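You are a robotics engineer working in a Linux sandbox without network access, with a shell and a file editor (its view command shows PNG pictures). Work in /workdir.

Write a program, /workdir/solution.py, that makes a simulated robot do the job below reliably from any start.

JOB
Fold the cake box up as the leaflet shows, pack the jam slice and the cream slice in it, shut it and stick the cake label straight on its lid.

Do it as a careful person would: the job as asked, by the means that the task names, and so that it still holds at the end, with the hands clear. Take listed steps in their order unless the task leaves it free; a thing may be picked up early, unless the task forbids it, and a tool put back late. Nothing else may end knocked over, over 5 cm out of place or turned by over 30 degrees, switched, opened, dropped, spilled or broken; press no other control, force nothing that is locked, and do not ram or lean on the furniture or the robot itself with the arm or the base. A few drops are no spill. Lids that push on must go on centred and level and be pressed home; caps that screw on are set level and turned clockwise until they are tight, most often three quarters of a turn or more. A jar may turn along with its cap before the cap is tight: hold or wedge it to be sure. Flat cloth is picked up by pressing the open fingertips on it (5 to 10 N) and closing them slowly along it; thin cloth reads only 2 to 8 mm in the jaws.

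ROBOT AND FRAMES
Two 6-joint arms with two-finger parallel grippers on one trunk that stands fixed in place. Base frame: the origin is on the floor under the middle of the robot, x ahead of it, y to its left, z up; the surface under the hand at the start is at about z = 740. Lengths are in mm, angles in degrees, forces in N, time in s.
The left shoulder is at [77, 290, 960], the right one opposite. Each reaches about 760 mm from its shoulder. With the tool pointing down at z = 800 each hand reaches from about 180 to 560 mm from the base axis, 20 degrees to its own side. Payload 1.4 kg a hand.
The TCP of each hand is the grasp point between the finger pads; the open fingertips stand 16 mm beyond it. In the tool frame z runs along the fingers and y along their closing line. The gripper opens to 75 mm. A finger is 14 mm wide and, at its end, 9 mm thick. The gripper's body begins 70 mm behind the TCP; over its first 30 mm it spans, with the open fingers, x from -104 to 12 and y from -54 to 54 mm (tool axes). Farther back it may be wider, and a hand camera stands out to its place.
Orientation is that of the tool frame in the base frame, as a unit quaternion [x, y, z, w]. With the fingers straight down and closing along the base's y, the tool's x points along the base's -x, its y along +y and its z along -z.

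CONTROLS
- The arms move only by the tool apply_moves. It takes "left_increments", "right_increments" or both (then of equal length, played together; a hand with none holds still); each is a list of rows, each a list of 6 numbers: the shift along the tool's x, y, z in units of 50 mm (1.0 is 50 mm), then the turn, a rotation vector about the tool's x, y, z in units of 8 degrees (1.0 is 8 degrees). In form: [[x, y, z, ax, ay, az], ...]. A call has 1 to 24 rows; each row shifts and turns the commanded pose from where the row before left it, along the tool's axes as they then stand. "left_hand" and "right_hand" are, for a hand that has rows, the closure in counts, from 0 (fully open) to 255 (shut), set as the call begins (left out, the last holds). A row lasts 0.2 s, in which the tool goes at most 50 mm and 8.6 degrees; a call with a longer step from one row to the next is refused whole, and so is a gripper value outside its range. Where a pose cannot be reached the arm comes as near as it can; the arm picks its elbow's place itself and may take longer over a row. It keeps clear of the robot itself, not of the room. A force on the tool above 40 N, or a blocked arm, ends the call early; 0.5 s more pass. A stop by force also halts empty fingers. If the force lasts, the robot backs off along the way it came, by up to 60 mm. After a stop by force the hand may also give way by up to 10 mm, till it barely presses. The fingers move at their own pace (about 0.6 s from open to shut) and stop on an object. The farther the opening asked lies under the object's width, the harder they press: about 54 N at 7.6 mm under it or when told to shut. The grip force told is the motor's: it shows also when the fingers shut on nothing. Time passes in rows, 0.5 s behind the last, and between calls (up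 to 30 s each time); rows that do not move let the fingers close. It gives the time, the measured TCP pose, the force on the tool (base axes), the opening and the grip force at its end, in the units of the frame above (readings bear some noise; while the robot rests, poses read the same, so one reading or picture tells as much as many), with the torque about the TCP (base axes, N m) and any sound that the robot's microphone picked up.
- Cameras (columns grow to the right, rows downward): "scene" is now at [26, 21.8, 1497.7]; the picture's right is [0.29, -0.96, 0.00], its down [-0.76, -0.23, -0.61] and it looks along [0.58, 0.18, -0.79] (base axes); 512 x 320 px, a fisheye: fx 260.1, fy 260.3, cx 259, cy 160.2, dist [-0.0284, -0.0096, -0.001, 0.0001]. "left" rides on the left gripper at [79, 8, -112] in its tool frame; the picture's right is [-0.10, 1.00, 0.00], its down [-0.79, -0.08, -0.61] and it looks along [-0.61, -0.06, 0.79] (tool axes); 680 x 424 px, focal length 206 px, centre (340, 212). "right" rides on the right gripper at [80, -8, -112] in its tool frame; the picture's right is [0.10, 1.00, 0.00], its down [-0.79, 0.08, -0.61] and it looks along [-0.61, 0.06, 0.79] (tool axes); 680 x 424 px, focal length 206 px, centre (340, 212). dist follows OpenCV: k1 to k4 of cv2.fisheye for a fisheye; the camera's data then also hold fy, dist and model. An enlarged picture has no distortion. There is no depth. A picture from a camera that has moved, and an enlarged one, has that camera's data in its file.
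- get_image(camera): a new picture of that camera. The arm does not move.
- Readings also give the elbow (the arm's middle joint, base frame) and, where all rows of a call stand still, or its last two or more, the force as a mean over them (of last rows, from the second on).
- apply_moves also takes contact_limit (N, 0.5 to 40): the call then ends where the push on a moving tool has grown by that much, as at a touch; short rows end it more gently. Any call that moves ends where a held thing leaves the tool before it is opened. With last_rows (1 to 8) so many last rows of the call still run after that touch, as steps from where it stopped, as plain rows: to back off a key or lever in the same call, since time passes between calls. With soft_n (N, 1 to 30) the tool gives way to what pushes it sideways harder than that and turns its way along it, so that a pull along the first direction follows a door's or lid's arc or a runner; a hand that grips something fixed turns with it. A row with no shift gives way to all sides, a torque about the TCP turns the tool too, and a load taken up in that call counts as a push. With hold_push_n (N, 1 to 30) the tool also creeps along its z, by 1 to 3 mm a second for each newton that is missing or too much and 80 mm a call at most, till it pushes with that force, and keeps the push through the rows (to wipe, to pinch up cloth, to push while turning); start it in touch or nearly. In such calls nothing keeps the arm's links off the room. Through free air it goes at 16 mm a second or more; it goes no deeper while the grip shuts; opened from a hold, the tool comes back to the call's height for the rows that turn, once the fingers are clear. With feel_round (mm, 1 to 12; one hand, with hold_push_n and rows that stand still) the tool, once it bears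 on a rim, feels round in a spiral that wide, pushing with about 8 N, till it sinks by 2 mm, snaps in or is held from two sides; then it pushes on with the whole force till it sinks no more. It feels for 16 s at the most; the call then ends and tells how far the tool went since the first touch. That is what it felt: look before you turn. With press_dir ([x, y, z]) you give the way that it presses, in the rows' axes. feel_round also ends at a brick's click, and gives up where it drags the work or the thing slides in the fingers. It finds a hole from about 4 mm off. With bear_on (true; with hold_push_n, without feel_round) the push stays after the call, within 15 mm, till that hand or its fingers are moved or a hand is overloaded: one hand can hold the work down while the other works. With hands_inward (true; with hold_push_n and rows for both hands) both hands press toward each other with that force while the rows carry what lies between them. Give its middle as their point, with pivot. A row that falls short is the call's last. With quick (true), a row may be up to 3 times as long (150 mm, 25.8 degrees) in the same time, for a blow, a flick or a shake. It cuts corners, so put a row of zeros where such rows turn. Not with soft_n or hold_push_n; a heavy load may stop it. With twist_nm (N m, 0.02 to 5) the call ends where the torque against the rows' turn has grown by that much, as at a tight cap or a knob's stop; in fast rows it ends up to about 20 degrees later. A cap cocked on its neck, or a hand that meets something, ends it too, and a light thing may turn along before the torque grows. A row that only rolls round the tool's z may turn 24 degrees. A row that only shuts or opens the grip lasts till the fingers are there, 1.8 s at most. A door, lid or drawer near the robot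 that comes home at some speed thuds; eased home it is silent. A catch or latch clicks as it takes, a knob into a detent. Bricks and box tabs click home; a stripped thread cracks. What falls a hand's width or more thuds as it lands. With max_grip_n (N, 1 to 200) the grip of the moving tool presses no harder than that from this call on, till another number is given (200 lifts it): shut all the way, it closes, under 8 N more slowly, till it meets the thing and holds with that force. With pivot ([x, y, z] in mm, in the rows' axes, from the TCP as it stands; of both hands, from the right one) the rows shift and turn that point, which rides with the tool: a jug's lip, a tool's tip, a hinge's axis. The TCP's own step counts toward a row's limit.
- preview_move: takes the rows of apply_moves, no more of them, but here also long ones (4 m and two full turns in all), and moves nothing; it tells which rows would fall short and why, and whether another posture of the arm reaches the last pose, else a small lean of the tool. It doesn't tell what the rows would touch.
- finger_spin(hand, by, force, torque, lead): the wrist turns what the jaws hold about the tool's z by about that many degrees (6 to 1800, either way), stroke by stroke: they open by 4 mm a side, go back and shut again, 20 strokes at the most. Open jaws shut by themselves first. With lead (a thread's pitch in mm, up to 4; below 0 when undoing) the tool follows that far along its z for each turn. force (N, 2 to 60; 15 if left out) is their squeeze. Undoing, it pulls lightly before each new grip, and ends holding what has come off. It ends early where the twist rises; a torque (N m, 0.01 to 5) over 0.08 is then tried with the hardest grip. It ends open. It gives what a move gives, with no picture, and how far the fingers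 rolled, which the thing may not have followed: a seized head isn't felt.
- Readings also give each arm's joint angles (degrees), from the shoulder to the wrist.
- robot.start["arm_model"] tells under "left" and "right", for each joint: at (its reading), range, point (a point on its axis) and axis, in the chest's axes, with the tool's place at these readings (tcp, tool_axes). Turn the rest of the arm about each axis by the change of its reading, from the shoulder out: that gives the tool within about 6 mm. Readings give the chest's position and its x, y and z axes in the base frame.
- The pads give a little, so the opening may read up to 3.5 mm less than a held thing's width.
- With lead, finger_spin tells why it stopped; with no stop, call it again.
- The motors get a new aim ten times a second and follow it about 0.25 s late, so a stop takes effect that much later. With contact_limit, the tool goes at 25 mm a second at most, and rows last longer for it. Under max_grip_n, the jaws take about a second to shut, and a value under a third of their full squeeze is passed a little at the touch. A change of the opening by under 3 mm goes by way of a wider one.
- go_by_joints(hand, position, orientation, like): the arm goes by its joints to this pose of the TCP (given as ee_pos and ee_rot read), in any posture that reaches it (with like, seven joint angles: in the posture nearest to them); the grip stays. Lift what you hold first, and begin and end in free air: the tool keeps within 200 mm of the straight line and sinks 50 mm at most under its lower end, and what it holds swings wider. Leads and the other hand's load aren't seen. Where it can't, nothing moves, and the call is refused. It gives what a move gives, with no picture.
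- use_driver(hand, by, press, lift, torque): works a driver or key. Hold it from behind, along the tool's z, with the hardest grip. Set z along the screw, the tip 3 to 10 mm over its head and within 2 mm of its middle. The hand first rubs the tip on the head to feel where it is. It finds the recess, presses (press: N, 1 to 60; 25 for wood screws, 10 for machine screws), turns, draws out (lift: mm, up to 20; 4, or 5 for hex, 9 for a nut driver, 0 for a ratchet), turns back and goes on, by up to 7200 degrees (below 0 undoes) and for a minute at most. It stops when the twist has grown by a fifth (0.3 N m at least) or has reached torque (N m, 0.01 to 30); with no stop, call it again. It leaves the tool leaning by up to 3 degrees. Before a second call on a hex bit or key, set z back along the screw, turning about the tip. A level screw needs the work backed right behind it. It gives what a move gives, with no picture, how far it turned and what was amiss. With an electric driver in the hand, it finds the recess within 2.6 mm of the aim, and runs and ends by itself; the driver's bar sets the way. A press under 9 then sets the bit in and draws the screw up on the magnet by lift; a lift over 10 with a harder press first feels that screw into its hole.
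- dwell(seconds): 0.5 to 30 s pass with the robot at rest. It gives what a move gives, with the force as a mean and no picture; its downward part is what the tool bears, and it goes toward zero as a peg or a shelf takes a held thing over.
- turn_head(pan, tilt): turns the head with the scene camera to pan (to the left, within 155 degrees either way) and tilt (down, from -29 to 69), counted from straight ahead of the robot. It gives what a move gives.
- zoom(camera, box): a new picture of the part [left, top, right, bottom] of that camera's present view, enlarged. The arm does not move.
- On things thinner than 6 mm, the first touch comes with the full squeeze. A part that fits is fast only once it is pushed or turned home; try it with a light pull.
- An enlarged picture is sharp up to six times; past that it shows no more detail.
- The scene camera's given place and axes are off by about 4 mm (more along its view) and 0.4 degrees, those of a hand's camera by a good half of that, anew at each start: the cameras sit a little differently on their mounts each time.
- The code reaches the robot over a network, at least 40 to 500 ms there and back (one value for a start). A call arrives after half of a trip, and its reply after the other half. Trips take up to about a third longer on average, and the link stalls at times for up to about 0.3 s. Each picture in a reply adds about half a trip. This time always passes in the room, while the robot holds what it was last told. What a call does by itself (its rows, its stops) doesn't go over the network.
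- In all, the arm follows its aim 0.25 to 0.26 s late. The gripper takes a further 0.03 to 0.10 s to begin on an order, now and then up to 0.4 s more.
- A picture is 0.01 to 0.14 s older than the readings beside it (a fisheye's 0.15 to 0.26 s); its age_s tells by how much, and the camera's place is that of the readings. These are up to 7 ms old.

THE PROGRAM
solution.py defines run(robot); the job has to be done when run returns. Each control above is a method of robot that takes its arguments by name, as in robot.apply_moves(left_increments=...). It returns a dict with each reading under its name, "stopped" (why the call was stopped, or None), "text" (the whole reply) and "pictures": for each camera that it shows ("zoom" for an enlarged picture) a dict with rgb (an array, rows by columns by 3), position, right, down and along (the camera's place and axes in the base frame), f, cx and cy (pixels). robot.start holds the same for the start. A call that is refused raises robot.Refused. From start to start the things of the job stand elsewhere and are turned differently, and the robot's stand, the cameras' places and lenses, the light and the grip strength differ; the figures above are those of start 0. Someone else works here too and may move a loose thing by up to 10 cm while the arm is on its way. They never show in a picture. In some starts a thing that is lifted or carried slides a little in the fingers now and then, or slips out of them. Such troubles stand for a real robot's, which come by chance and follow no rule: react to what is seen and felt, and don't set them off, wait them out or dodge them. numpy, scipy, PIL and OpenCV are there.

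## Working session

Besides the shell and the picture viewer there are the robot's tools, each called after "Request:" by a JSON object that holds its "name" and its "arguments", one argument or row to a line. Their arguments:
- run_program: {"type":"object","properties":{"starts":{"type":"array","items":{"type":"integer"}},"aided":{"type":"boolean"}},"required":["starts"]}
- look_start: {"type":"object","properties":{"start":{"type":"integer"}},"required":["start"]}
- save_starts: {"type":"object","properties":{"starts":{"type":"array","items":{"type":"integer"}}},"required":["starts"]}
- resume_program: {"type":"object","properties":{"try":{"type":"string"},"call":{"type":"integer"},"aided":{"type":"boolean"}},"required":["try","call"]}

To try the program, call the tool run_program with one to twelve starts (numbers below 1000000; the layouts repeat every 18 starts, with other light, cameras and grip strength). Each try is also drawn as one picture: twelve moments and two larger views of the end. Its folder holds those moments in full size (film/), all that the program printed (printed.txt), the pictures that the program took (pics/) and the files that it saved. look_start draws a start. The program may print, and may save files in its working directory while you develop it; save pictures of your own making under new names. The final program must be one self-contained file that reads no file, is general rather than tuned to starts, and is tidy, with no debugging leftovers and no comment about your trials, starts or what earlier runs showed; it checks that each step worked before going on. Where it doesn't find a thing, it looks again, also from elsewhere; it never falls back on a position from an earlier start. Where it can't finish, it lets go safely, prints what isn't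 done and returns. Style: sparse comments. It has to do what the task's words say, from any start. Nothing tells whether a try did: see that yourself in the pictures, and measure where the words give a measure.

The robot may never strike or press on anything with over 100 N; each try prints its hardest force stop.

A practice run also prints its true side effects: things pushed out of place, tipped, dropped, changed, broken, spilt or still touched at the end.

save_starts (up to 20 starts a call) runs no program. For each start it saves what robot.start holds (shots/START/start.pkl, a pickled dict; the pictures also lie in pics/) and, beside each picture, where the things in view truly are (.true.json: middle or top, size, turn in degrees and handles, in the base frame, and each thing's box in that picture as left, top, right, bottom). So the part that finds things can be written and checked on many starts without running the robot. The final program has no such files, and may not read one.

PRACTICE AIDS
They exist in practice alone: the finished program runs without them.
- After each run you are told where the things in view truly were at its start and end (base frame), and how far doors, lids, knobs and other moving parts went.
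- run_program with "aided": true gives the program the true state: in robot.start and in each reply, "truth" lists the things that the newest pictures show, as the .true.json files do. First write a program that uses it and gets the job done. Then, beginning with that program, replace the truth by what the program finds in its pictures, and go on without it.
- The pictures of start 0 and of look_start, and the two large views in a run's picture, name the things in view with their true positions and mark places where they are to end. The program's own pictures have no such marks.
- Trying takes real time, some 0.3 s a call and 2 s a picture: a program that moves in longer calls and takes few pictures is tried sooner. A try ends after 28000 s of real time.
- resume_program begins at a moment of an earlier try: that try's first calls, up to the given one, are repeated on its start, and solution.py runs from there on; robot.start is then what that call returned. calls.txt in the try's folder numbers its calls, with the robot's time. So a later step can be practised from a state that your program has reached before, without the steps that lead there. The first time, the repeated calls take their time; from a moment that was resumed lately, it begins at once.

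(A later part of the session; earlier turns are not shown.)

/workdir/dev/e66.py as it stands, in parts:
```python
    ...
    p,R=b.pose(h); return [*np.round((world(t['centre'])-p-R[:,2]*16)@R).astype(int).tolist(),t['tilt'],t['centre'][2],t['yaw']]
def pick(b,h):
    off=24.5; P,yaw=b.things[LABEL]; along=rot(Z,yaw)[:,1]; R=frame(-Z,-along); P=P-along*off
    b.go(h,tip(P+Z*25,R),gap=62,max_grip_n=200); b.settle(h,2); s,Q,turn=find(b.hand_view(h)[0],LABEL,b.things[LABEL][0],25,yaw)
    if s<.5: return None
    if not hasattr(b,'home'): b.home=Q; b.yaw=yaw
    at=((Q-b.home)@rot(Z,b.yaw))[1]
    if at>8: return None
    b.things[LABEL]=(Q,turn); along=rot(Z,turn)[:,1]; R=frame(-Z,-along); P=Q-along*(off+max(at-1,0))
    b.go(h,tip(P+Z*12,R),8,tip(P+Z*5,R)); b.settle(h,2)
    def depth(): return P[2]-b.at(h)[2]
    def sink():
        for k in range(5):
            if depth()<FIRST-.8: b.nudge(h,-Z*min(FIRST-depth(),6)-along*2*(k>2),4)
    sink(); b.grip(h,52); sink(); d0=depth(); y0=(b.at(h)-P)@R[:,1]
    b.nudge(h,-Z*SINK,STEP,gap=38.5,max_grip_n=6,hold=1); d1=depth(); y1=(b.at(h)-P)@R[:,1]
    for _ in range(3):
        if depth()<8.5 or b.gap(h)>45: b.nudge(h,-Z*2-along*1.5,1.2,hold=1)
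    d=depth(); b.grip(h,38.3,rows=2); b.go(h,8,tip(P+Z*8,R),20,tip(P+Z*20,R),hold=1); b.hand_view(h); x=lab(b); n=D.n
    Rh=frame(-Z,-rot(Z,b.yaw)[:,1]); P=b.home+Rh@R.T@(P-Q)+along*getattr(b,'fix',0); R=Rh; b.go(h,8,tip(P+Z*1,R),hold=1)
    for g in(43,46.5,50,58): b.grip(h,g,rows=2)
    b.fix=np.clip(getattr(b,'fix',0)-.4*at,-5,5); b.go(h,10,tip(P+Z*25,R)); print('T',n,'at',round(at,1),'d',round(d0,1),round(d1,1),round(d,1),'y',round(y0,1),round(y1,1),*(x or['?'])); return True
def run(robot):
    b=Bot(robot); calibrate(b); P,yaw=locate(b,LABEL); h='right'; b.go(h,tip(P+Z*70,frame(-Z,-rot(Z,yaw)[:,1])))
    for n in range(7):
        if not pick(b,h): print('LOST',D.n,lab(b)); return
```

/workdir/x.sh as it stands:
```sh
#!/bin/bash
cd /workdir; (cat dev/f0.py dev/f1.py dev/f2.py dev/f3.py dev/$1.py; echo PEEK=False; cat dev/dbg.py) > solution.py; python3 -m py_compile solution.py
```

Request:
{"name": "run_program", "arguments": {
  "starts": [213,51,217,69,106],
  "aided": true
}}

```text
start 213: the program ran to its end; ended at 312 s after 178 calls; force stops 0; side effects: none; picture: runs/099_start213/film.png
truly, at the start (base frame, mm): cake box middle [453.0, -2.0, 741.0], turned -122.0 degrees; jam slice middle [392.0, 184.0, 753.0], turned -40.0 degrees; cake box inside top [457.0, -4.0, 742.0], turned -122.0 degrees; cream slice middle [605.0, 166.0, 755.0], turned -84.0 degrees; cake label middle [537.0, -475.0, 815.0], turned -76.0 degrees; cake box right inner wall middle [364.0, -144.0, 741.0], turned to -0.0 degrees (shut 90.0, open 0.0); cake box right wall top middle [379.0, -121.0, 741.0], turned to -0.0 degrees (shut 90.0, open 0.0); cake box right front ear middle [339.0, -52.0, 741.0], turned to -0.0 degrees (shut 90.0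, open 0.0); cake box right outer wall middle [394.0, -97.0, 741.0], turned to -0.0 degrees (shut 90.0, open 0.0); cake box right back ear middle [458.0, -126.0, 741.0], turned to 0.0 degrees (shut 90.0, open 0.0); cake box front wall middle [393.0, 36.0, 741.0], turned to -0.0 degrees (shut 90.0, open 0.0); cake box left front ear middle [449.0, 123.0, 741.0], turned to -0.0 degrees (shut 90.0, open 0.0); cake box right lid wing middle [524.0, -160.0, 741.0], turned to 0.0 degrees (shut 90.0, open 0.0); cake box back wall middle [515.0, -40.0, 741.0], turned to 0.0 degrees (shut 90.0, open 0.0); cake box left outer wall middle [513.0, 93.0, 741.0], turned to -0.0 degrees (shut 90.0, open 0.0); cake box left wall top middle [528.0, 117.0, 741.0], turned to -0.0 degrees (shut 90.0, open 0.0)
truly, at the end (base frame, mm): cake box middle [453.0, -2.0, 741.0], turned -122.0 degrees; jam slice middle [392.0, 184.0, 753.0], turned -40.0 degrees; cake box inside top [457.0, -4.0, 742.0], turned -122.0 degrees; cream slice middle [605.0, 166.0, 755.0], turned -84.0 degrees; cake label middle [536.0, -471.0, 815.0], turned -77.0 degrees; label feeder middle [583.0, -463.0, 777.0], turned -76.0 degrees; cake box right lid wing middle [524.0, -160.0, 741.0], turned to 0.0 degrees (shut 90.0, open 0.0); cake box right back ear middle [458.0, -126.0, 741.0], turned to 0.0 degrees (shut 90.0, open 0.0); cake box right inner wall middle [364.0, -144.0, 741.0], turned to -0.0 degrees (shut 90.0, open 0.0); cake box left front ear middle [449.0, 123.0, 741.0], turned to -0.0 degrees (shut 90.0, open 0.0); cake box right wall top middle [379.0, -121.0, 741.0], turned to -0.0 degrees (shut 90.0, open 0.0); cake box tuck flap middle [632.0, -114.0, 741.0], turned to -0.0 degrees (shut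 90.0, open 0.0); cake box right outer wall middle [394.0, -97.0, 741.0], turned to -0.0 degrees (shut 90.0, open 0.0); cake box front wall middle [393.0, 36.0, 741.0], turned to -0.0 degrees (shut 90.0, open 0.0); cake box lid middle [574.0, -78.0, 741.0], turned to -0.0 degrees (shut 90.0, open 0.0); cake box left inner wall middle [543.0, 140.0, 741.0], turned to -0.0 degrees (shut 90.0, open 0.0)
truly, parts that move: cake box right inner wall turns from 90 (shut) to 0 (open) degrees: -0 at the start, -0 to -0 on the way, -0 at the end; cake box right wall top turns from 90 (shut) to 0 (open) degrees: -0 at the start, -0 to -0 on the way, -0 at the end; cake box right front ear turns from 90 (shut) to 0 (open) degrees: -0 at the start, -0 to -0 on the way, -0 at the end; cake box right outer wall turns from 90 (shut) to 0 (open) degrees: -0 at the start, -0 to -0 on the way, -0 at the end; cake box right back ear turns from 90 (shut) to 0 (open) degrees: 0 at the start, 0 to 0 on the way, 0 at the end; cake box front wall turns from 90 (shut) to 0 (open) degrees: -0 at the start, -0 to -0 on the way, -0 at the end; cake box left front ear turns from 90 (shut) to 0 (open) degrees: -0 at the start, -0 to -0 on the way, -0 at the end; cake box right lid wing turns from 90 (shut) to 0 (open) degrees: 0 at the start, 0 to 0 on the way, 0 at the end
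178; 311;

start 51: the program ran to its end; ended at 231 s after 182 calls; force stops 0; side effects: none; picture: runs/099_start51/film.png
truly, at the start (base frame, mm): cake box middle [453.0, -2.0, 741.0], turned -122.0 degrees; jam slice middle [392.0, 184.0, 753.0], turned -40.0 degrees; cake box inside top [457.0, -4.0, 742.0], turned -122.0 degrees; cream slice middle [605.0, 166.0, 755.0], turned -84.0 degrees; cake label middle [537.0, -475.0, 815.0], turned -76.0 degrees; cake box right inner wall middle [364.0, -144.0, 741.0], turned to -0.0 degrees (shut 90.0, open 0.0); cake box right wall top middle [379.0, -121.0, 741.0], turned to -0.0 degrees (shut 90.0, open 0.0); cake box right front ear middle [339.0, -52.0, 741.0], turned to -0.0 degrees (shut 90.0, open 0.0); cake box right outer wall middle [394.0, -97.0, 741.0], turned to -0.0 degrees (shut 90.0, open 0.0); cake box right back ear middle [458.0, -126.0, 741.0], turned to 0.0 degrees (shut 90.0, open 0.0); cake box front wall middle [393.0, 36.0, 741.0], turned to -0.0 degrees (shut 90.0, open 0.0); cake box left front ear middle [449.0, 123.0, 741.0], turned to -0.0 degrees (shut 90.0, open 0.0); cake box right lid wing middle [524.0, -160.0, 741.0], turned to 0.0 degrees (shut 90.0, open 0.0); cake box back wall middle [515.0, -40.0, 741.0], turned to 0.0 degrees (shut 90.0, open 0.0); cake box left outer wall middle [513.0, 93.0, 741.0], turned to -0.0 degrees (shut 90.0, open 0.0); cake box left wall top middle [528.0, 117.0, 741.0], turned to -0.0 degrees (shut 90.0, open 0.0)
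truly, at the end (base frame, mm): cake box middle [453.0, -2.0, 741.0], turned -122.0 degrees; jam slice middle [392.0, 184.0, 753.0], turned -40.0 degrees; cake box inside top [457.0, -4.0, 742.0], turned -122.0 degrees; cream slice middle [605.0, 166.0, 755.0], turned -84.0 degrees; cake label middle [539.0, -473.0, 815.0], turned -76.0 degrees; label feeder middle [583.0, -463.0, 777.0], turned -76.0 degrees; cake box right lid wing middle [524.0, -160.0, 741.0], turned to 0.0 degrees (shut 90.0, open 0.0); cake box right back ear middle [458.0, -126.0, 741.0], turned to 0.0 degrees (shut 90.0, open 0.0); cake box right inner wall middle [364.0, -144.0, 741.0], turned to -0.0 degrees (shut 90.0, open 0.0); cake box left front ear middle [449.0, 123.0, 741.0], turned to -0.0 degrees (shut 90.0, open 0.0); cake box right wall top middle [379.0, -121.0, 741.0], turned to -0.0 degrees (shut 90.0, open 0.0); cake box tuck flap middle [632.0, -114.0, 741.0], turned to -0.0 degrees (shut 90.0, open 0.0); cake box front wall middle [393.0, 36.0, 741.0], turned to -0.0 degrees (shut 90.0, open 0.0); cake box right outer wall middle [394.0, -97.0, 741.0], turned to -0.0 degrees (shut 90.0, open 0.0); cake box lid middle [574.0, -78.0, 741.0], turned to -0.0 degrees (shut 90.0, open 0.0); cake box left inner wall middle [543.0, 140.0, 741.0], turned to -0.0 degrees (shut 90.0, open 0.0)
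truly, parts that move: cake box right inner wall turns from 90 (shut) to 0 (open) degrees: -0 at the start, -0 to -0 on the way, -0 at the end; cake box right wall top turns from 90 (shut) to 0 (open) degrees: -0 at the start, -0 to -0 on the way, -0 at the end; cake box right front ear turns from 90 (shut) to 0 (open) degrees: -0 at the start, -0 to -0 on the way, -0 at the end; cake box right outer wall turns from 90 (shut) to 0 (open) degrees: -0 at the start, -0 to -0 on the way, -0 at the end; cake box right back ear turns from 90 (shut) to 0 (open) degrees: 0 at the start, 0 to 0 on the way, 0 at the end; cake box front wall turns from 90 (shut) to 0 (open) degrees: -0 at the start, -0 to -0 on the way, -0 at the end; cake box left front ear turns from 90 (shut) to 0 (open) degrees: -0 at the start, -0 to -0 on the way, -0 at the end; cake box right lid wing turns from 90 (shut) to 0 (open) degrees: 0 at the start, 0 to 0 on the way, 0 at the end
182; 230;

start 217: the program ran to its end; ended at 127 s after 77 calls; force stops 0; side effects: bx label is still touched; picture: runs/099_start217/film.png
truly, at the start (base frame, mm): cake box middle [476.0, -134.0, 741.0], turned -90.0 degrees; jam slice middle [411.0, 244.0, 753.0], turned 110.0 degrees; cake box inside top [480.0, -134.0, 742.0], turned -90.0 degrees; cream slice middle [523.0, 289.0, 753.0], turned -120.0 degrees; cake label middle [497.0, -486.0, 815.0], turned -68.0 degrees; cake box right front ear middle [406.0, -237.0, 741.0], turned to -0.0 degrees (shut 90.0, open 0.0); cake box front wall middle [404.0, -134.0, 741.0], turned to 0.0 degrees (shut 90.0, open 0.0); cake box right outer wall middle [477.0, -246.0, 741.0], turned to -0.0 degrees (shut 90.0, open 0.0); cake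 box right wall top middle [477.0, -274.0, 741.0], turned to -0.0 degrees (shut 90.0, open 0.0); cake box right inner wall middle [477.0, -302.0, 741.0], turned to -0.0 degrees (shut 90.0, open 0.0); cake box left front ear middle [405.0, -31.0, 741.0], turned to -0.0 degrees (shut 90.0, open 0.0); cake box right back ear middle [547.0, -236.0, 741.0], turned to 0.0 degrees (shut 90.0, open 0.0); cake box back wall middle [548.0, -133.0, 741.0], turned to -0.0 degrees (shut 90.0, open 0.0); cake box left outer wall middle [475.0, -22.0, 741.0], turned to -0.0 degrees (shut 90.0, open 0.0); cake box left wall top middle [475.0, 6.0, 741.0], turned to -0.0 degrees (shut 90.0, open 0.0); cake box left inner wall middle [474.0, 34.0, 741.0], turned to -0.0 degrees (shut 90.0, open 0.0)
truly, at the end (base frame, mm): cake box middle [476.0, -134.0, 741.0], turned -90.0 degrees; jam slice middle [411.0, 244.0, 753.0], turned 110.0 degrees; cake box inside top [480.0, -134.0, 742.0], turned -90.0 degrees; cream slice middle [523.0, 289.0, 753.0], turned -120.0 degrees; cake label middle [489.0, -469.0, 836.0], turned 117.0 degrees; label feeder middle [541.0, -467.0, 777.0], turned -68.0 degrees; cake box right inner wall middle [477.0, -302.0, 741.0], turned to -0.0 degrees (shut 90.0, open 0.0); cake box right wall top middle [477.0, -274.0, 741.0], turned to -0.0 degrees (shut 90.0, open 0.0); cake box right outer wall middle [477.0, -246.0, 741.0], turned to -0.0 degrees (shut 90.0, open 0.0); cake box right front ear middle [406.0, -237.0, 741.0], turned to -0.0 degrees (shut 90.0, open 0.0); cake box right back ear middle [547.0, -236.0, 741.0], turned to 0.0 degrees (shut 90.0, open 0.0); cake box right lid wing middle [620.0, -229.0, 741.0], turned to 0.0 degrees (shut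 90.0, open 0.0); cake box front wall middle [404.0, -134.0, 741.0], turned to 0.0 degrees (shut 90.0, open 0.0); cake box back wall middle [548.0, -133.0, 741.0], turned to -0.0 degrees (shut 90.0, open 0.0); cake box lid middle [619.0, -133.0, 741.0], turned to -0.0 degrees (shut 90.0, open 0.0); cake box tuck flap middle [686.0, -132.0, 741.0], turned to -0.0 degrees (shut 90.0, open 0.0)
truly, parts that move: cake box right front ear turns from 90 (shut) to 0 (open) degrees: -0 at the start, -0 to -0 on the way, -0 at the end; cake box front wall turns from 90 (shut) to 0 (open) degrees: 0 at the start, 0 to 0 on the way, 0 at the end; cake box right outer wall turns from 90 (shut) to 0 (open) degrees: -0 at the start, -0 to -0 on the way, -0 at the end; cake box right wall top turns from 90 (shut) to 0 (open) degrees: -0 at the start, -0 to -0 on the way, -0 at the end; cake box right inner wall turns from 90 (shut) to 0 (open) degrees: -0 at the start, -0 to -0 on the way, -0 at the end; cake box left front ear turns from 90 (shut) to 0 (open) degrees: -0 at the start, -0 to -0 on the way, -0 at the end; cake box right back ear turns from 90 (shut) to 0 (open) degrees: 0 at the start, 0 to 0 on the way, 0 at the end; cake box back wall turns from 90 (shut) to 0 (open) degrees: -0 at the start, -0 to -0 on the way, -0 at the end
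77; 126;

start 69: the program ran to its end; ended at 214 s after 168 calls; force stops 0; side effects: none; picture: runs/099_start69/film.png
truly, at the start (base frame, mm): cake box middle [453.0, -2.0, 741.0], turned -122.0 degrees; jam slice middle [392.0, 184.0, 753.0], turned -40.0 degrees; cake box inside top [457.0, -4.0, 742.0], turned -122.0 degrees; cream slice middle [605.0, 166.0, 755.0], turned -84.0 degrees; cake label middle [537.0, -475.0, 815.0], turned -76.0 degrees; cake box right inner wall middle [364.0, -144.0, 741.0], turned to -0.0 degrees (shut 90.0, open 0.0); cake box right wall top middle [379.0, -121.0, 741.0], turned to -0.0 degrees (shut 90.0, open 0.0); cake box right outer wall middle [394.0, -97.0, 741.0], turned to -0.0 degrees (shut 90.0, open 0.0); cake box left front ear middle [449.0, 123.0, 741.0], turned to -0.0 degrees (shut 90.0, open 0.0); cake box right back ear middle [458.0, -126.0, 741.0], turned to 0.0 degrees (shut 90.0, open 0.0); cake box right front ear middle [339.0, -52.0, 741.0], turned to -0.0 degrees (shut 90.0, open 0.0); cake box front wall middle [393.0, 36.0, 741.0], turned to -0.0 degrees (shut 90.0, open 0.0); cake box right lid wing middle [524.0, -160.0, 741.0], turned to 0.0 degrees (shut 90.0, open 0.0); cake box left outer wall middle [513.0, 93.0, 741.0], turned to -0.0 degrees (shut 90.0, open 0.0); cake box left wall top middle [528.0, 117.0, 741.0], turned to -0.0 degrees (shut 90.0, open 0.0); cake box left inner wall middle [543.0, 140.0, 741.0], turned to -0.0 degrees (shut 90.0, open 0.0)
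truly, at the end (base frame, mm): cake box middle [453.0, -2.0, 741.0], turned -122.0 degrees; jam slice middle [392.0, 184.0, 753.0], turned -40.0 degrees; cake box inside top [457.0, -4.0, 742.0], turned -122.0 degrees; cream slice middle [605.0, 166.0, 755.0], turned -84.0 degrees; cake label middle [535.0, -473.0, 815.0], turned -75.0 degrees; label feeder middle [583.0, -463.0, 777.0], turned -76.0 degrees; cake box right lid wing middle [524.0, -160.0, 741.0], turned to 0.0 degrees (shut 90.0, open 0.0); cake box right back ear middle [458.0, -126.0, 741.0], turned to 0.0 degrees (shut 90.0, open 0.0); cake box left front ear middle [449.0, 123.0, 741.0], turned to -0.0 degrees (shut 90.0, open 0.0); cake box right inner wall middle [364.0, -144.0, 741.0], turned to -0.0 degrees (shut 90.0, open 0.0); cake box right wall top middle [379.0, -121.0, 741.0], turned to -0.0 degrees (shut 90.0, open 0.0); cake box tuck flap middle [632.0, -114.0, 741.0], turned to -0.0 degrees (shut 90.0, open 0.0); cake box front wall middle [393.0, 36.0, 741.0], turned to -0.0 degrees (shut 90.0, open 0.0); cake box right outer wall middle [394.0, -97.0, 741.0], turned to -0.0 degrees (shut 90.0, open 0.0); cake box lid middle [574.0, -78.0, 741.0], turned to -0.0 degrees (shut 90.0, open 0.0); cake box left inner wall middle [543.0, 140.0, 741.0], turned to -0.0 degrees (shut 90.0, open 0.0)
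truly, parts that move: cake box right inner wall turns from 90 (shut) to 0 (open) degrees: -0 at the start, -0 to -0 on the way, -0 at the end; cake box right wall top turns from 90 (shut) to 0 (open) degrees: -0 at the start, -0 to -0 on the way, -0 at the end; cake box right outer wall turns from 90 (shut) to 0 (open) degrees: -0 at the start, -0 to -0 on the way, -0 at the end; cake box left front ear turns from 90 (shut) to 0 (open) degrees: -0 at the start, -0 to -0 on the way, -0 at the end; cake box right back ear turns from 90 (shut) to 0 (open) degrees: 0 at the start, 0 to 0 on the way, 0 at the end; cake box right front ear turns from 90 (shut) to 0 (open) degrees: -0 at the start, -0 to -0 on the way, -0 at the end; cake box front wall turns from 90 (shut) to 0 (open) degrees: -0 at the start, -0 to -0 on the way, -0 at the end; cake box right lid wing turns from 90 (shut) to 0 (open) degrees: 0 at the start, 0 to 0 on the way, 0 at the end
168; 214;

start 106: the program ran to its end; ended at 219 s after 174 calls; force stops 0; side effects: none; picture: runs/099_start106/film.png
truly, at the start (base frame, mm): cake box middle [403.0, 99.0, 741.0], turned -80.0 degrees; jam slice middle [377.0, 354.0, 753.0], turned 61.0 degrees; cake box inside top [407.0, 100.0, 742.0], turned -80.0 degrees; cream slice middle [541.0, 383.0, 753.0], turned 16.0 degrees; cake label middle [378.0, -337.0, 815.0], turned -83.0 degrees; cake box right front ear middle [353.0, -15.0, 741.0], turned to -0.0 degrees (shut 90.0, open 0.0); cake box front wall middle [333.0, 86.0, 741.0], turned to 0.0 degrees (shut 90.0, open 0.0); cake box right outer wall middle [423.0, -11.0, 741.0], turned to -0.0 degrees (shut 90.0, open 0.0); cake box right wall top middle [428.0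, -39.0, 741.0], turned to -0.0 degrees (shut 90.0, open 0.0); cake box right inner wall middle [433.0, -66.0, 741.0], turned to -0.0 degrees (shut 90.0, open 0.0); cake box left inner wall middle [373.0, 264.0, 741.0], turned to -0.0 degrees (shut 90.0, open 0.0); cake box left front ear middle [316.0, 188.0, 741.0], turned to -0.0 degrees (shut 90.0, open 0.0); cake box left wall top middle [378.0, 237.0, 741.0], turned to -0.0 degrees (shut 90.0, open 0.0); cake box left outer wall middle [383.0, 209.0, 741.0], turned to -0.0 degrees (shut 90.0, open 0.0); cake box right back ear middle [491.0, 10.0, 741.0], turned to 0.0 degrees (shut 90.0, open 0.0); cake box left back ear middle [454.0, 213.0, 741.0], turned to 0.0 degrees (shut 90.0, open 0.0)
truly, at the end (base frame, mm): cake box middle [403.0, 99.0, 741.0], turned -80.0 degrees; jam slice middle [377.0, 354.0, 753.0], turned 61.0 degrees; cake box inside top [407.0, 100.0, 742.0], turned -80.0 degrees; cream slice middle [541.0, 383.0, 753.0], turned 16.0 degrees; cake label middle [376.0, -339.0, 815.0], turned -83.0 degrees; label feeder middle [426.0, -331.0, 777.0], turned -83.0 degrees; cake box left inner wall middle [373.0, 264.0, 741.0], turned to -0.0 degrees (shut 90.0, open 0.0); cake box right inner wall middle [433.0, -66.0, 741.0], turned to -0.0 degrees (shut 90.0, open 0.0); cake box left wall top middle [378.0, 237.0, 741.0], turned to -0.0 degrees (shut 90.0, open 0.0); cake box left front ear middle [316.0, 188.0, 741.0], turned to -0.0 degrees (shut 90.0, open 0.0); cake box left outer wall middle [383.0, 209.0, 741.0], turned to -0.0 degrees (shut 90.0, open 0.0); cake box right wall top middle [428.0, -39.0, 741.0], turned to -0.0 degrees (shut 90.0, open 0.0); cake box right front ear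 middle [353.0, -15.0, 741.0], turned to -0.0 degrees (shut 90.0, open 0.0); cake box left back ear middle [454.0, 213.0, 741.0], turned to 0.0 degrees (shut 90.0, open 0.0); cake box right outer wall middle [423.0, -11.0, 741.0], turned to -0.0 degrees (shut 90.0, open 0.0); cake box front wall middle [333.0, 86.0, 741.0], turned to 0.0 degrees (shut 90.0, open 0.0)
truly, parts that move: cake box right front ear turns from 90 (shut) to 0 (open) degrees: -0 at the start, -0 to -0 on the way, -0 at the end; cake box front wall turns from 90 (shut) to 0 (open) degrees: 0 at the start, 0 to 0 on the way, 0 at the end; cake box right outer wall turns from 90 (shut) to 0 (open) degrees: -0 at the start, -0 to -0 on the way, -0 at the end; cake box right wall top turns from 90 (shut) to 0 (open) degrees: -0 at the start, -0 to -0 on the way, -0 at the end; cake box right inner wall turns from 90 (shut) to 0 (open) degrees: -0 at the start, -0 to -0 on the way, -0 at the end; cake box left inner wall turns from 90 (shut) to 0 (open) degrees: -0 at the start, -0 to -0 on the way, -0 at the end; cake box left front ear turns from 90 (shut) to 0 (open) degrees: -0 at the start, -0 to -0 on the way, -0 at the end; cake box left wall top turns from 90 (shut) to 0 (open) degrees: -0 at the start, -0 to -0 on the way, -0 at the end
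174; 218;
```

```bash
cd /workdir; for f in runs/099_start*/log.txt; do echo $f; grep -E "^T|LOST" $f; done
```

```text
runs/099_start106/log.txt
T 45 at 0.0 d 7.1 10.4 10.4 y 0.5 0.9 -29 2 -19 14 851.0 -83.0
T 66 at 0.9 d 8.7 10.4 10.4 y -0.1 -0.9 -29 3 -23 10 855.0 -83.0
T 87 at 0.8 d 8.4 10.5 10.5 y -1.0 -0.7 -26 0 6 25 825.0 -92.0
T 106 at -2.5 d 8.4 10.6 10.6 y -0.0 -0.4 -29 0 -20 8 851.0 -91.0
T 127 at 2.2 d 8.3 10.5 10.5 y -0.1 -0.5 -31 3 -25 9 856.0 -84.0
T 148 at 3.6 d 8.3 10.3 10.3 y -0.1 -0.3 -32 1 -22 4 853.0 -83.0
T 168 at 0.1 d 7.0 10.2 10.2 y 0.3 -0.3 -29 2 -31 6 863.0 -83.0
runs/099_start213/log.txt
T 47 at 0.0 d 6.5 10.2 10.2 y 0.8 0.6 -24 1 -22 12 853.0 -76.0
T 67 at 3.4 d 6.8 9.6 9.6 y -0.0 -0.4 -26 1 -22 5 856.0 -77.0
T 89 at 3.6 d 8.6 9.8 9.8 y 0.4 1.0 -29 2 -20 15 850.0 -77.0
T 110 at 3.3 d 10.2 10.0 10.0 y 0.5 -0.6 -26 1 -18 9 849.0 -76.0
T 131 at 1.4 d 7.6 8.3 10.1 y -0.9 -1.8 -23 1 -21 3 853.0 -76.0
T 151 at -6.2 d 10.2 10.7 10.7 y 0.4 -0.1 -26 -1 -24 8 859.0 -77.0
T 172 at -4.0 d 6.9 10.4 10.4 y -0.8 0.0 -25 2 -24 9 856.0 -75.0
runs/099_start217/log.txt
T 47 at 0.0 d 8.9 9.7 9.7 y -0.6 -2.6 -31 2 -25 8 855.0 -67.0
T 67 at -3.6 d 9.2 9.8 9.8 y 1.3 -2.2 -31 15 -10 97 839.0 118.0
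LOST 77 [-30, 20, 2, 117, 836.0, 117.0]
runs/099_start51/log.txt
T 46 at 0.0 d 8.5 9.5 9.5 y 2.0 0.7 -22 1 -1 32 834.0 -75.0
T 68 at 1.1 d 7.6 10.2 10.2 y 0.1 0.4 -24 1 -24 3 858.0 -75.0
T 88 at 0.1 d 6.6 10.0 10.0 y 1.6 1.1 -25 0 -22 10 854.0 -75.0
T 109 at 0.8 d 9.8 10.2 10.2 y -0.4 0.6 -25 1 -23 3 854.0 -76.0
T 133 at -1.5 d 6.7 10.0 10.0 y -1.7 -0.2 -24 1 -20 13 859.0 -74.0
T 154 at 3.6 d 8.7 7.3 9.5 y -0.4 -1.6 -27 0 -19 1 849.0 -75.0
T 176 at 3.0 d 8.9 7.6 9.0 y 1.3 0.0 -30 2 -19 13 852.0 -76.0
runs/099_start69/log.txt
T 45 at 0.0 d 7.6 6.9 10.0 y 0.8 1.4 -24 -2 16 0 815.0 -75.0
T 64 at 1.7 d 7.9 9.8 9.8 y 0.7 -0.6 -27 2 -17 11 849.0 -75.0
T 83 at 1.9 d 7.6 9.8 9.8 y 1.8 1.7 -28 0 -27 2 859.0 -76.0
T 102 at 1.9 d 9.7 10.2 10.2 y 1.1 1.8 -26 1 -24 2 853.0 -76.0
T 120 at 1.5 d 6.2 9.7 9.7 y 0.0 0.0 -27 3 -21 7 852.0 -76.0
T 142 at 2.8 d 6.7 7.6 9.8 y 0.5 -0.2 -28 2 -17 12 846.0 -76.0
T 162 at 2.6 d 8.5 10.2 10.2 y 1.4 2.2 -30 0 -22 10 850.0 -77.0
```

```bash
cd /workdir; sed -e 's/^FIRST,SINK,STEP=.*/SINK,STEP=7,1/' -e 's/def pick(b,h):/def pick(b,h,FIRST):/' -e "s/print('T',n,/print('T',FIRST,n,/" -e 's/pick(b,h): print/pick(b,h,(4.6,6.2)[n%2]): print/' -e 's/range(7)/range(16)/' dev/e66.py > dev/e67.py; ./x.sh e67; grep -n "FIRST" dev/e67.py | cut -c1-120
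```

```text
6:def pick(b,h,FIRST):
18:            if depth()<FIRST-.8: b.nudge(h,-Z*min(FIRST-depth(),6)-along*2*(k>2),4)
26:    b.fix=np.clip(getattr(b,'fix',0)-.4*at,-5,5); b.go(h,10,tip(P+Z*25,R)); print('T',FIRST,n,'at',round(at,1),'d',ro
```

Request:
{"name": "run_program", "arguments": {
  "starts": [213,51,69,217],
  "aided": true
}}

```text
start 213: the program ran to its end; ended at 624 s after 370 calls; force stops 0; side effects: none; picture: runs/100_start213/film.png
truly, at the start (base frame, mm): cake box middle [453.0, -2.0, 741.0], turned -122.0 degrees; jam slice middle [392.0, 184.0, 753.0], turned -40.0 degrees; cake box inside top [457.0, -4.0, 742.0], turned -122.0 degrees; cream slice middle [605.0, 166.0, 755.0], turned -84.0 degrees; cake label middle [537.0, -475.0, 815.0], turned -76.0 degrees; cake box right inner wall middle [364.0, -144.0, 741.0], turned to -0.0 degrees (shut 90.0, open 0.0); cake box right wall top middle [379.0, -121.0, 741.0], turned to -0.0 degrees (shut 90.0, open 0.0); cake box right front ear middle [339.0, -52.0, 741.0], turned to -0.0 degrees (shut 90.0, open 0.0); cake box right outer wall middle [394.0, -97.0, 741.0], turned to -0.0 degrees (shut 90.0, open 0.0); cake box right back ear middle [458.0, -126.0, 741.0], turned to 0.0 degrees (shut 90.0, open 0.0); cake box front wall middle [393.0, 36.0, 741.0], turned to -0.0 degrees (shut 90.0, open 0.0); cake box left front ear middle [449.0, 123.0, 741.0], turned to -0.0 degrees (shut 90.0, open 0.0); cake box right lid wing middle [524.0, -160.0, 741.0], turned to 0.0 degrees (shut 90.0, open 0.0); cake box back wall middle [515.0, -40.0, 741.0], turned to 0.0 degrees (shut 90.0, open 0.0); cake box left outer wall middle [513.0, 93.0, 741.0], turned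 to -0.0 degrees (shut 90.0, open 0.0); cake box left wall top middle [528.0, 117.0, 741.0], turned to -0.0 degrees (shut 90.0, open 0.0)
truly, at the end (base frame, mm): cake box middle [453.0, -2.0, 741.0], turned -122.0 degrees; jam slice middle [392.0, 184.0, 753.0], turned -40.0 degrees; cake box inside top [457.0, -4.0, 742.0], turned -122.0 degrees; cream slice middle [605.0, 166.0, 755.0], turned -84.0 degrees; cake label middle [534.0, -474.0, 815.0], turned -77.0 degrees; label feeder middle [583.0, -463.0, 777.0], turned -76.0 degrees; cake box right lid wing middle [524.0, -160.0, 741.0], turned to 0.0 degrees (shut 90.0, open 0.0); cake box right back ear middle [458.0, -126.0, 741.0], turned to 0.0 degrees (shut 90.0, open 0.0); cake box right inner wall middle [364.0, -144.0, 741.0], turned to -0.0 degrees (shut 90.0, open 0.0); cake box left front ear middle [449.0, 123.0, 741.0], turned to -0.0 degrees (shut 90.0, open 0.0); cake box right wall top middle [379.0, -121.0, 741.0], turned to -0.0 degrees (shut 90.0, open 0.0); cake box tuck flap middle [632.0, -114.0, 741.0], turned to -0.0 degrees (shut 90.0, open 0.0); cake box front wall middle [393.0, 36.0, 741.0], turned to -0.0 degrees (shut 90.0, open 0.0); cake box right outer wall middle [394.0, -97.0, 741.0], turned to -0.0 degrees (shut 90.0, open 0.0); cake box lid middle [574.0, -78.0, 741.0], turned to -0.0 degrees (shut 90.0, open 0.0); cake box left inner wall middle [543.0, 140.0, 741.0], turned to -0.0 degrees (shut 90.0, open 0.0)
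truly, parts that move: cake box right inner wall turns from 90 (shut) to 0 (open) degrees: -0 at the start, -0 to -0 on the way, -0 at the end; cake box right wall top turns from 90 (shut) to 0 (open) degrees: -0 at the start, -0 to -0 on the way, -0 at the end; cake box right front ear turns from 90 (shut) to 0 (open) degrees: -0 at the start, -0 to -0 on the way, -0 at the end; cake box right outer wall turns from 90 (shut) to 0 (open) degrees: -0 at the start, -0 to -0 on the way, -0 at the end; cake box right back ear turns from 90 (shut) to 0 (open) degrees: 0 at the start, 0 to 0 on the way, 0 at the end; cake box front wall turns from 90 (shut) to 0 (open) degrees: -0 at the start, -0 to -0 on the way, -0 at the end; cake box left front ear turns from 90 (shut) to 0 (open) degrees: -0 at the start, -0 to -0 on the way, -0 at the end; cake box right lid wing turns from 90 (shut) to 0 (open) degrees: 0 at the start, 0 to 0 on the way, 0 at the end
370; 624;

start 51: the program ran to its end; ended at 456 s after 369 calls; force stops 0; side effects: none; picture: runs/100_start51/film.png
truly, at the start (base frame, mm): cake box middle [453.0, -2.0, 741.0], turned -122.0 degrees; jam slice middle [392.0, 184.0, 753.0], turned -40.0 degrees; cake box inside top [457.0, -4.0, 742.0], turned -122.0 degrees; cream slice middle [605.0, 166.0, 755.0], turned -84.0 degrees; cake label middle [537.0, -475.0, 815.0], turned -76.0 degrees; cake box right inner wall middle [364.0, -144.0, 741.0], turned to -0.0 degrees (shut 90.0, open 0.0); cake box right wall top middle [379.0, -121.0, 741.0], turned to -0.0 degrees (shut 90.0, open 0.0); cake box right front ear middle [339.0, -52.0, 741.0], turned to -0.0 degrees (shut 90.0, open 0.0); cake box right outer wall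 middle [394.0, -97.0, 741.0], turned to -0.0 degrees (shut 90.0, open 0.0); cake box right back ear middle [458.0, -126.0, 741.0], turned to 0.0 degrees (shut 90.0, open 0.0); cake box front wall middle [393.0, 36.0, 741.0], turned to -0.0 degrees (shut 90.0, open 0.0); cake box left front ear middle [449.0, 123.0, 741.0], turned to -0.0 degrees (shut 90.0, open 0.0); cake box right lid wing middle [524.0, -160.0, 741.0], turned to 0.0 degrees (shut 90.0, open 0.0); cake box back wall middle [515.0, -40.0, 741.0], turned to 0.0 degrees (shut 90.0, open 0.0); cake box left outer wall middle [513.0, 93.0, 741.0], turned to -0.0 degrees (shut 90.0, open 0.0); cake box left wall top middle [528.0, 117.0, 741.0], turned to -0.0 degrees (shut 90.0, open 0.0)
truly, at the end (base frame, mm): cake box middle [453.0, -2.0, 741.0], turned -122.0 degrees; jam slice middle [392.0, 184.0, 753.0], turned -40.0 degrees; cake box inside top [457.0, -4.0, 742.0], turned -122.0 degrees; cream slice middle [605.0, 166.0, 755.0], turned -84.0 degrees; cake label middle [535.0, -475.0, 815.0], turned -79.0 degrees; label feeder middle [583.0, -463.0, 777.0], turned -76.0 degrees; cake box right lid wing middle [524.0, -160.0, 741.0], turned to 0.0 degrees (shut 90.0, open 0.0); cake box right back ear middle [458.0, -126.0, 741.0], turned to 0.0 degrees (shut 90.0, open 0.0); cake box left front ear middle [449.0, 123.0, 741.0], turned to -0.0 degrees (shut 90.0, open 0.0); cake box right inner wall middle [364.0, -144.0, 741.0], turned to -0.0 degrees (shut 90.0, open 0.0); cake box right wall top middle [379.0, -121.0, 741.0], turned to -0.0 degrees (shut 90.0, open 0.0); cake box tuck flap middle [632.0, -114.0, 741.0], turned to -0.0 degrees (shut 90.0, open 0.0); cake box front wall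 middle [393.0, 36.0, 741.0], turned to -0.0 degrees (shut 90.0, open 0.0); cake box right outer wall middle [394.0, -97.0, 741.0], turned to -0.0 degrees (shut 90.0, open 0.0); cake box lid middle [574.0, -78.0, 741.0], turned to -0.0 degrees (shut 90.0, open 0.0); cake box left inner wall middle [543.0, 140.0, 741.0], turned to -0.0 degrees (shut 90.0, open 0.0)
truly, parts that move: cake box right inner wall turns from 90 (shut) to 0 (open) degrees: -0 at the start, -0 to -0 on the way, -0 at the end; cake box right wall top turns from 90 (shut) to 0 (open) degrees: -0 at the start, -0 to -0 on the way, -0 at the end; cake box right front ear turns from 90 (shut) to 0 (open) degrees: -0 at the start, -0 to -0 on the way, -0 at the end; cake box right outer wall turns from 90 (shut) to 0 (open) degrees: -0 at the start, -0 to -0 on the way, -0 at the end; cake box right back ear turns from 90 (shut) to 0 (open) degrees: 0 at the start, 0 to 0 on the way, 0 at the end; cake box front wall turns from 90 (shut) to 0 (open) degrees: -0 at the start, -0 to -0 on the way, -0 at the end; cake box left front ear turns from 90 (shut) to 0 (open) degrees: -0 at the start, -0 to -0 on the way, -0 at the end; cake box right lid wing turns from 90 (shut) to 0 (open) degrees: 0 at the start, 0 to 0 on the way, 0 at the end
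369; 455;

start 69: the program ran to its end; ended at 451 s after 378 calls; force stops 0; side effects: none; picture: runs/100_start69/film.png
truly, at the start (base frame, mm): cake box middle [453.0, -2.0, 741.0], turned -122.0 degrees; jam slice middle [392.0, 184.0, 753.0], turned -40.0 degrees; cake box inside top [457.0, -4.0, 742.0], turned -122.0 degrees; cream slice middle [605.0, 166.0, 755.0], turned -84.0 degrees; cake label middle [537.0, -475.0, 815.0], turned -76.0 degrees; cake box right inner wall middle [364.0, -144.0, 741.0], turned to -0.0 degrees (shut 90.0, open 0.0); cake box right wall top middle [379.0, -121.0, 741.0], turned to -0.0 degrees (shut 90.0, open 0.0); cake box right outer wall middle [394.0, -97.0, 741.0], turned to -0.0 degrees (shut 90.0, open 0.0); cake box left front ear middle [449.0, 123.0, 741.0], turned to -0.0 degrees (shut 90.0, open 0.0); cake box right back ear middle [458.0, -126.0, 741.0], turned to 0.0 degrees (shut 90.0, open 0.0); cake box right front ear middle [339.0, -52.0, 741.0], turned to -0.0 degrees (shut 90.0, open 0.0); cake box front wall middle [393.0, 36.0, 741.0], turned to -0.0 degrees (shut 90.0, open 0.0); cake box right lid wing middle [524.0, -160.0, 741.0], turned to 0.0 degrees (shut 90.0, open 0.0); cake box left outer wall middle [513.0, 93.0, 741.0], turned to -0.0 degrees (shut 90.0, open 0.0); cake box left wall top middle [528.0, 117.0, 741.0], turned to -0.0 degrees (shut 90.0, open 0.0); cake box left inner wall middle [543.0, 140.0, 741.0], turned to -0.0 degrees (shut 90.0, open 0.0)
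truly, at the end (base frame, mm): cake box middle [453.0, -2.0, 741.0], turned -122.0 degrees; jam slice middle [392.0, 184.0, 753.0], turned -40.0 degrees; cake box inside top [457.0, -4.0, 742.0], turned -122.0 degrees; cream slice middle [605.0, 166.0, 755.0], turned -84.0 degrees; cake label middle [540.0, -471.0, 815.0], turned -76.0 degrees; label feeder middle [583.0, -463.0, 777.0], turned -76.0 degrees; cake box right lid wing middle [524.0, -160.0, 741.0], turned to 0.0 degrees (shut 90.0, open 0.0); cake box right back ear middle [458.0, -126.0, 741.0], turned to 0.0 degrees (shut 90.0, open 0.0); cake box right inner wall middle [364.0, -144.0, 741.0], turned to -0.0 degrees (shut 90.0, open 0.0); cake box left front ear middle [449.0, 123.0, 741.0], turned to -0.0 degrees (shut 90.0, open 0.0); cake box right wall top middle [379.0, -121.0, 741.0], turned to -0.0 degrees (shut 90.0, open 0.0); cake box tuck flap middle [632.0, -114.0, 741.0], turned to -0.0 degrees (shut 90.0, open 0.0); cake box right outer wall middle [394.0, -97.0, 741.0], turned to -0.0 degrees (shut 90.0, open 0.0); cake box front wall middle [393.0, 36.0, 741.0], turned to -0.0 degrees (shut 90.0, open 0.0); cake box lid middle [574.0, -78.0, 741.0], turned to -0.0 degrees (shut 90.0, open 0.0); cake box left inner wall middle [543.0, 140.0, 741.0], turned to -0.0 degrees (shut 90.0, open 0.0)
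truly, parts that move: cake box right inner wall turns from 90 (shut) to 0 (open) degrees: -0 at the start, -0 to -0 on the way, -0 at the end; cake box right wall top turns from 90 (shut) to 0 (open) degrees: -0 at the start, -0 to -0 on the way, -0 at the end; cake box right outer wall turns from 90 (shut) to 0 (open) degrees: -0 at the start, -0 to -0 on the way, -0 at the end; cake box left front ear turns from 90 (shut) to 0 (open) degrees: -0 at the start, -0 to -0 on the way, -0 at the end; cake box right back ear turns from 90 (shut) to 0 (open) degrees: 0 at the start, 0 to 0 on the way, 0 at the end; cake box right front ear turns from 90 (shut) to 0 (open) degrees: -0 at the start, -0 to -0 on the way, -0 at the end; cake box front wall turns from 90 (shut) to 0 (open) degrees: -0 at the start, -0 to -0 on the way, -0 at the end; cake box right lid wing turns from 90 (shut) to 0 (open) degrees: 0 at the start, 0 to 0 on the way, 0 at the end
378; 450;

start 217: the program ran to its end; ended at 583 s after 378 calls; force stops 0; side effects: none; picture: runs/100_start217/film.png
truly, at the start (base frame, mm): cake box middle [476.0, -134.0, 741.0], turned -90.0 degrees; jam slice middle [411.0, 244.0, 753.0], turned 110.0 degrees; cake box inside top [480.0, -134.0, 742.0], turned -90.0 degrees; cream slice middle [523.0, 289.0, 753.0], turned -120.0 degrees; cake label middle [497.0, -486.0, 815.0], turned -68.0 degrees; cake box right front ear middle [406.0, -237.0, 741.0], turned to -0.0 degrees (shut 90.0, open 0.0); cake box front wall middle [404.0, -134.0, 741.0], turned to 0.0 degrees (shut 90.0, open 0.0); cake box right outer wall middle [477.0, -246.0, 741.0], turned to -0.0 degrees (shut 90.0, open 0.0); cake box right wall top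 middle [477.0, -274.0, 741.0], turned to -0.0 degrees (shut 90.0, open 0.0); cake box right inner wall middle [477.0, -302.0, 741.0], turned to -0.0 degrees (shut 90.0, open 0.0); cake box left front ear middle [405.0, -31.0, 741.0], turned to -0.0 degrees (shut 90.0, open 0.0); cake box right back ear middle [547.0, -236.0, 741.0], turned to 0.0 degrees (shut 90.0, open 0.0); cake box back wall middle [548.0, -133.0, 741.0], turned to -0.0 degrees (shut 90.0, open 0.0); cake box left outer wall middle [475.0, -22.0, 741.0], turned to -0.0 degrees (shut 90.0, open 0.0); cake box left wall top middle [475.0, 6.0, 741.0], turned to -0.0 degrees (shut 90.0, open 0.0); cake box left inner wall middle [474.0, 34.0, 741.0], turned to -0.0 degrees (shut 90.0, open 0.0)
truly, at the end (base frame, mm): cake box middle [476.0, -134.0, 741.0], turned -90.0 degrees; jam slice middle [411.0, 244.0, 753.0], turned 110.0 degrees; cake box inside top [480.0, -134.0, 742.0], turned -90.0 degrees; cream slice middle [523.0, 289.0, 753.0], turned -120.0 degrees; cake label middle [500.0, -489.0, 815.0], turned -68.0 degrees; label feeder middle [542.0, -468.0, 777.0], turned -68.0 degrees; cake box right inner wall middle [477.0, -302.0, 741.0], turned to -0.0 degrees (shut 90.0, open 0.0); cake box right wall top middle [477.0, -274.0, 741.0], turned to -0.0 degrees (shut 90.0, open 0.0); cake box right outer wall middle [477.0, -246.0, 741.0], turned to -0.0 degrees (shut 90.0, open 0.0); cake box right front ear middle [406.0, -237.0, 741.0], turned to -0.0 degrees (shut 90.0, open 0.0); cake box right back ear middle [547.0, -236.0, 741.0], turned to 0.0 degrees (shut 90.0, open 0.0); cake box right lid wing middle [620.0, -229.0, 741.0], turned to 0.0 degrees (shut 90.0, open 0.0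); cake box front wall middle [404.0, -134.0, 741.0], turned to 0.0 degrees (shut 90.0, open 0.0); cake box back wall middle [548.0, -133.0, 741.0], turned to -0.0 degrees (shut 90.0, open 0.0); cake box lid middle [619.0, -133.0, 741.0], turned to -0.0 degrees (shut 90.0, open 0.0); cake box tuck flap middle [686.0, -132.0, 741.0], turned to -0.0 degrees (shut 90.0, open 0.0)
truly, parts that move: cake box right front ear turns from 90 (shut) to 0 (open) degrees: -0 at the start, -0 to -0 on the way, -0 at the end; cake box front wall turns from 90 (shut) to 0 (open) degrees: 0 at the start, 0 to 0 on the way, 0 at the end; cake box right outer wall turns from 90 (shut) to 0 (open) degrees: -0 at the start, -0 to -0 on the way, -0 at the end; cake box right wall top turns from 90 (shut) to 0 (open) degrees: -0 at the start, -0 to -0 on the way, -0 at the end; cake box right inner wall turns from 90 (shut) to 0 (open) degrees: -0 at the start, -0 to -0 on the way, -0 at the end; cake box left front ear turns from 90 (shut) to 0 (open) degrees: -0 at the start, -0 to -0 on the way, -0 at the end; cake box right back ear turns from 90 (shut) to 0 (open) degrees: 0 at the start, 0 to 0 on the way, 0 at the end; cake box back wall turns from 90 (shut) to 0 (open) degrees: -0 at the start, -0 to -0 on the way, -0 at the end
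378; 582;
```

```bash
cd /workdir; for f in runs/100_start*/log.txt; do echo $f; grep -E "^T|LOST" $f | awk '{print $2,$5,"d",$7,$8,"y",$11,$12,"z",$15,"t",$16}' | paste - - ; done
```

```text
runs/100_start213/log.txt
4.6 0.0 d 4.9 7.3 y 1.0 -4.6 z 10 t 0	6.2 -0.1 d 9.7 9.9 y 1.1 -4.1 z 10 t 0
4.6 -0.9 d 7.3 8.5 y 1.5 -3.9 z 17 t 0	6.2 -0.5 d 7.3 10.7 y 1.0 1.2 z -27 t 4
4.6 -0.0 d 5.9 10.2 y 0.9 -1.4 z -28 t 4	6.2 -2.3 d 9.8 10.5 y 0.5 -1.5 z -18 t 10
4.6 -1.0 d 4.5 9.0 y 0.0 -1.1 z -17 t 6	6.2 -0.8 d 8.3 10.8 y 0.7 -1.5 z -25 t 3
4.6 0.2 d 5.1 6.5 y 1.5 0.4 z -21 t 18	6.2 3.6 d 7.0 2.9 y 0.3 -1.2 z -4 t 18
4.6 1.9 d 6.6 10.5 y 0.6 1.0 z -21 t 2	6.2 5.4 d 9.1 10.8 y 0.4 1.4 z -26 t 3
4.6 3.0 d 9.3 10.6 y -1.1 -1.6 z -21 t 17	6.2 3.1 d 6.4 10.8 y -0.9 -0.4 z -19 t 12
4.6 -0.0 d 8.4 11.1 y 1.2 -0.4 z -22 t 16	6.2 -1.2 d 6.0 9.8 y -1.4 -3.2 z -21 t 8
runs/100_start217/log.txt
4.6 0.0 d 5.4 9.8 y 0.2 -0.9 z -21 t 6	6.2 4.3 d 8.3 9.5 y 2.0 -0.2 z -19 t 16
4.6 2.4 d 6.9 9.9 y -0.8 -0.4 z -22 t 13	6.2 -1.7 d 7.8 9.9 y -1.5 -1.9 z -25 t 16
4.6 -1.7 d 7.9 9.6 y -0.7 -0.8 z -24 t 15	6.2 -2.6 d 8.0 9.5 y 0.0 -0.4 z -18 t 4
4.6 -3.8 d 4.9 7.4 y -0.1 -1.0 z -20 t 14	6.2 1.7 d 6.3 10.1 y 0.9 -0.3 z -24 t 3
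4.6 -6.8 d 5.4 9.2 y -0.9 -3.0 z -24 t 20	6.2 1.3 d 5.8 9.8 y 0.2 0.4 z -22 t 2
4.6 0.0 d 6.0 10.2 y 0.2 -1.1 z -17 t 2	6.2 -2.2 d 9.0 9.4 y -1.3 -3.1 z -27 t 17
4.6 4.8 d 7.6 8.8 y -0.9 1.0 z -25 t 13	6.2 1.0 d 8.8 9.7 y 0.9 -0.0 z -21 t 11
4.6 -1.1 d 6.7 10.0 y -0.2 -1.8 z -21 t 16	6.2 0.7 d 8.0 9.5 y 0.0 0.0 z -22 t 6
runs/100_start51/log.txt
4.6 0.0 d 5.7 9.9 y -1.0 -1.7 z -25 t 14	6.2 3.8 d 9.7 10.2 y 1.3 -1.3 z -22 t 10
4.6 3.6 d 10.4 9.9 y 1.2 0.8 z -19 t 16	6.2 5.2 d 7.2 7.5 y 0.6 -0.8 z -18 t 4
4.6 -1.3 d 5.2 10.2 y -0.7 -0.5 z -21 t 11	6.2 2.0 d 8.1 10.2 y 1.5 0.8 z -26 t 26
4.6 -1.6 d 5.5 9.8 y 0.1 -1.0 z -19 t 7	6.2 -4.5 d 10.0 10.2 y 0.2 -1.3 z -24 t 20
4.6 -3.5 d 4.3 5.8 y 1.5 0.9 z -19 t 3	6.2 -2.9 d 6.2 8.3 y 0.4 -1.1 z -20 t 9
4.6 -0.3 d 5.9 10.1 y -0.6 1.5 z -19 t 4	6.2 3.1 d 5.7 9.9 y 1.6 -0.1 z -25 t 7
4.6 4.5 d 5.2 8.3 y 0.6 -0.9 z -19 t 11	6.2 4.2 d 8.0 8.5 y -0.4 -0.4 z -24 t 2
4.6 -2.1 d 6.0 10.0 y 1.0 -0.2 z -19 t 6	6.2 -2.2 d 6.5 10.2 y -1.8 -1.7 z -22 t 7
runs/100_start69/log.txt
4.6 0.0 d 8.5 10.1 y 1.5 -0.8 z 16 t 2	6.2 -0.8 d 8.1 9.4 y -0.5 -0.6 z -18 t 15
4.6 3.3 d 6.3 8.9 y 0.5 0.5 z -19 t 6	6.2 1.4 d 8.4 9.6 y 2.0 -0.0 z -22 t 13
4.6 4.3 d 4.5 10.1 y -0.0 -0.1 z -23 t 2	6.2 0.3 d 7.4 9.9 y 1.1 0.7 z -17 t 3
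4.6 0.5 d 5.9 9.3 y -0.6 -0.3 z -21 t 9	6.2 0.6 d 5.8 9.9 y -2.5 -2.5 z -22 t 14
4.6 2.0 d 6.1 9.4 y 0.6 -0.2 z -21 t 1	6.2 -2.9 d 8.4 9.8 y -1.5 -2.4 z -22 t 10
4.6 -3.0 d 4.1 9.1 y 1.3 -0.3 z -26 t 3	6.2 1.0 d 8.6 8.7 y 1.1 0.1 z -23 t 1
4.6 -1.6 d 9.2 10.0 y -0.2 -1.4 z -26 t 5	6.2 -2.4 d 9.4 9.9 y 0.7 0.7 z -22 t 8
4.6 -0.1 d 5.5 8.7 y 0.4 -4.9 z 16 t 0	6.2 -1.9 d 6.2 10.1 y 0.5 -0.8 z -23 t 9
```

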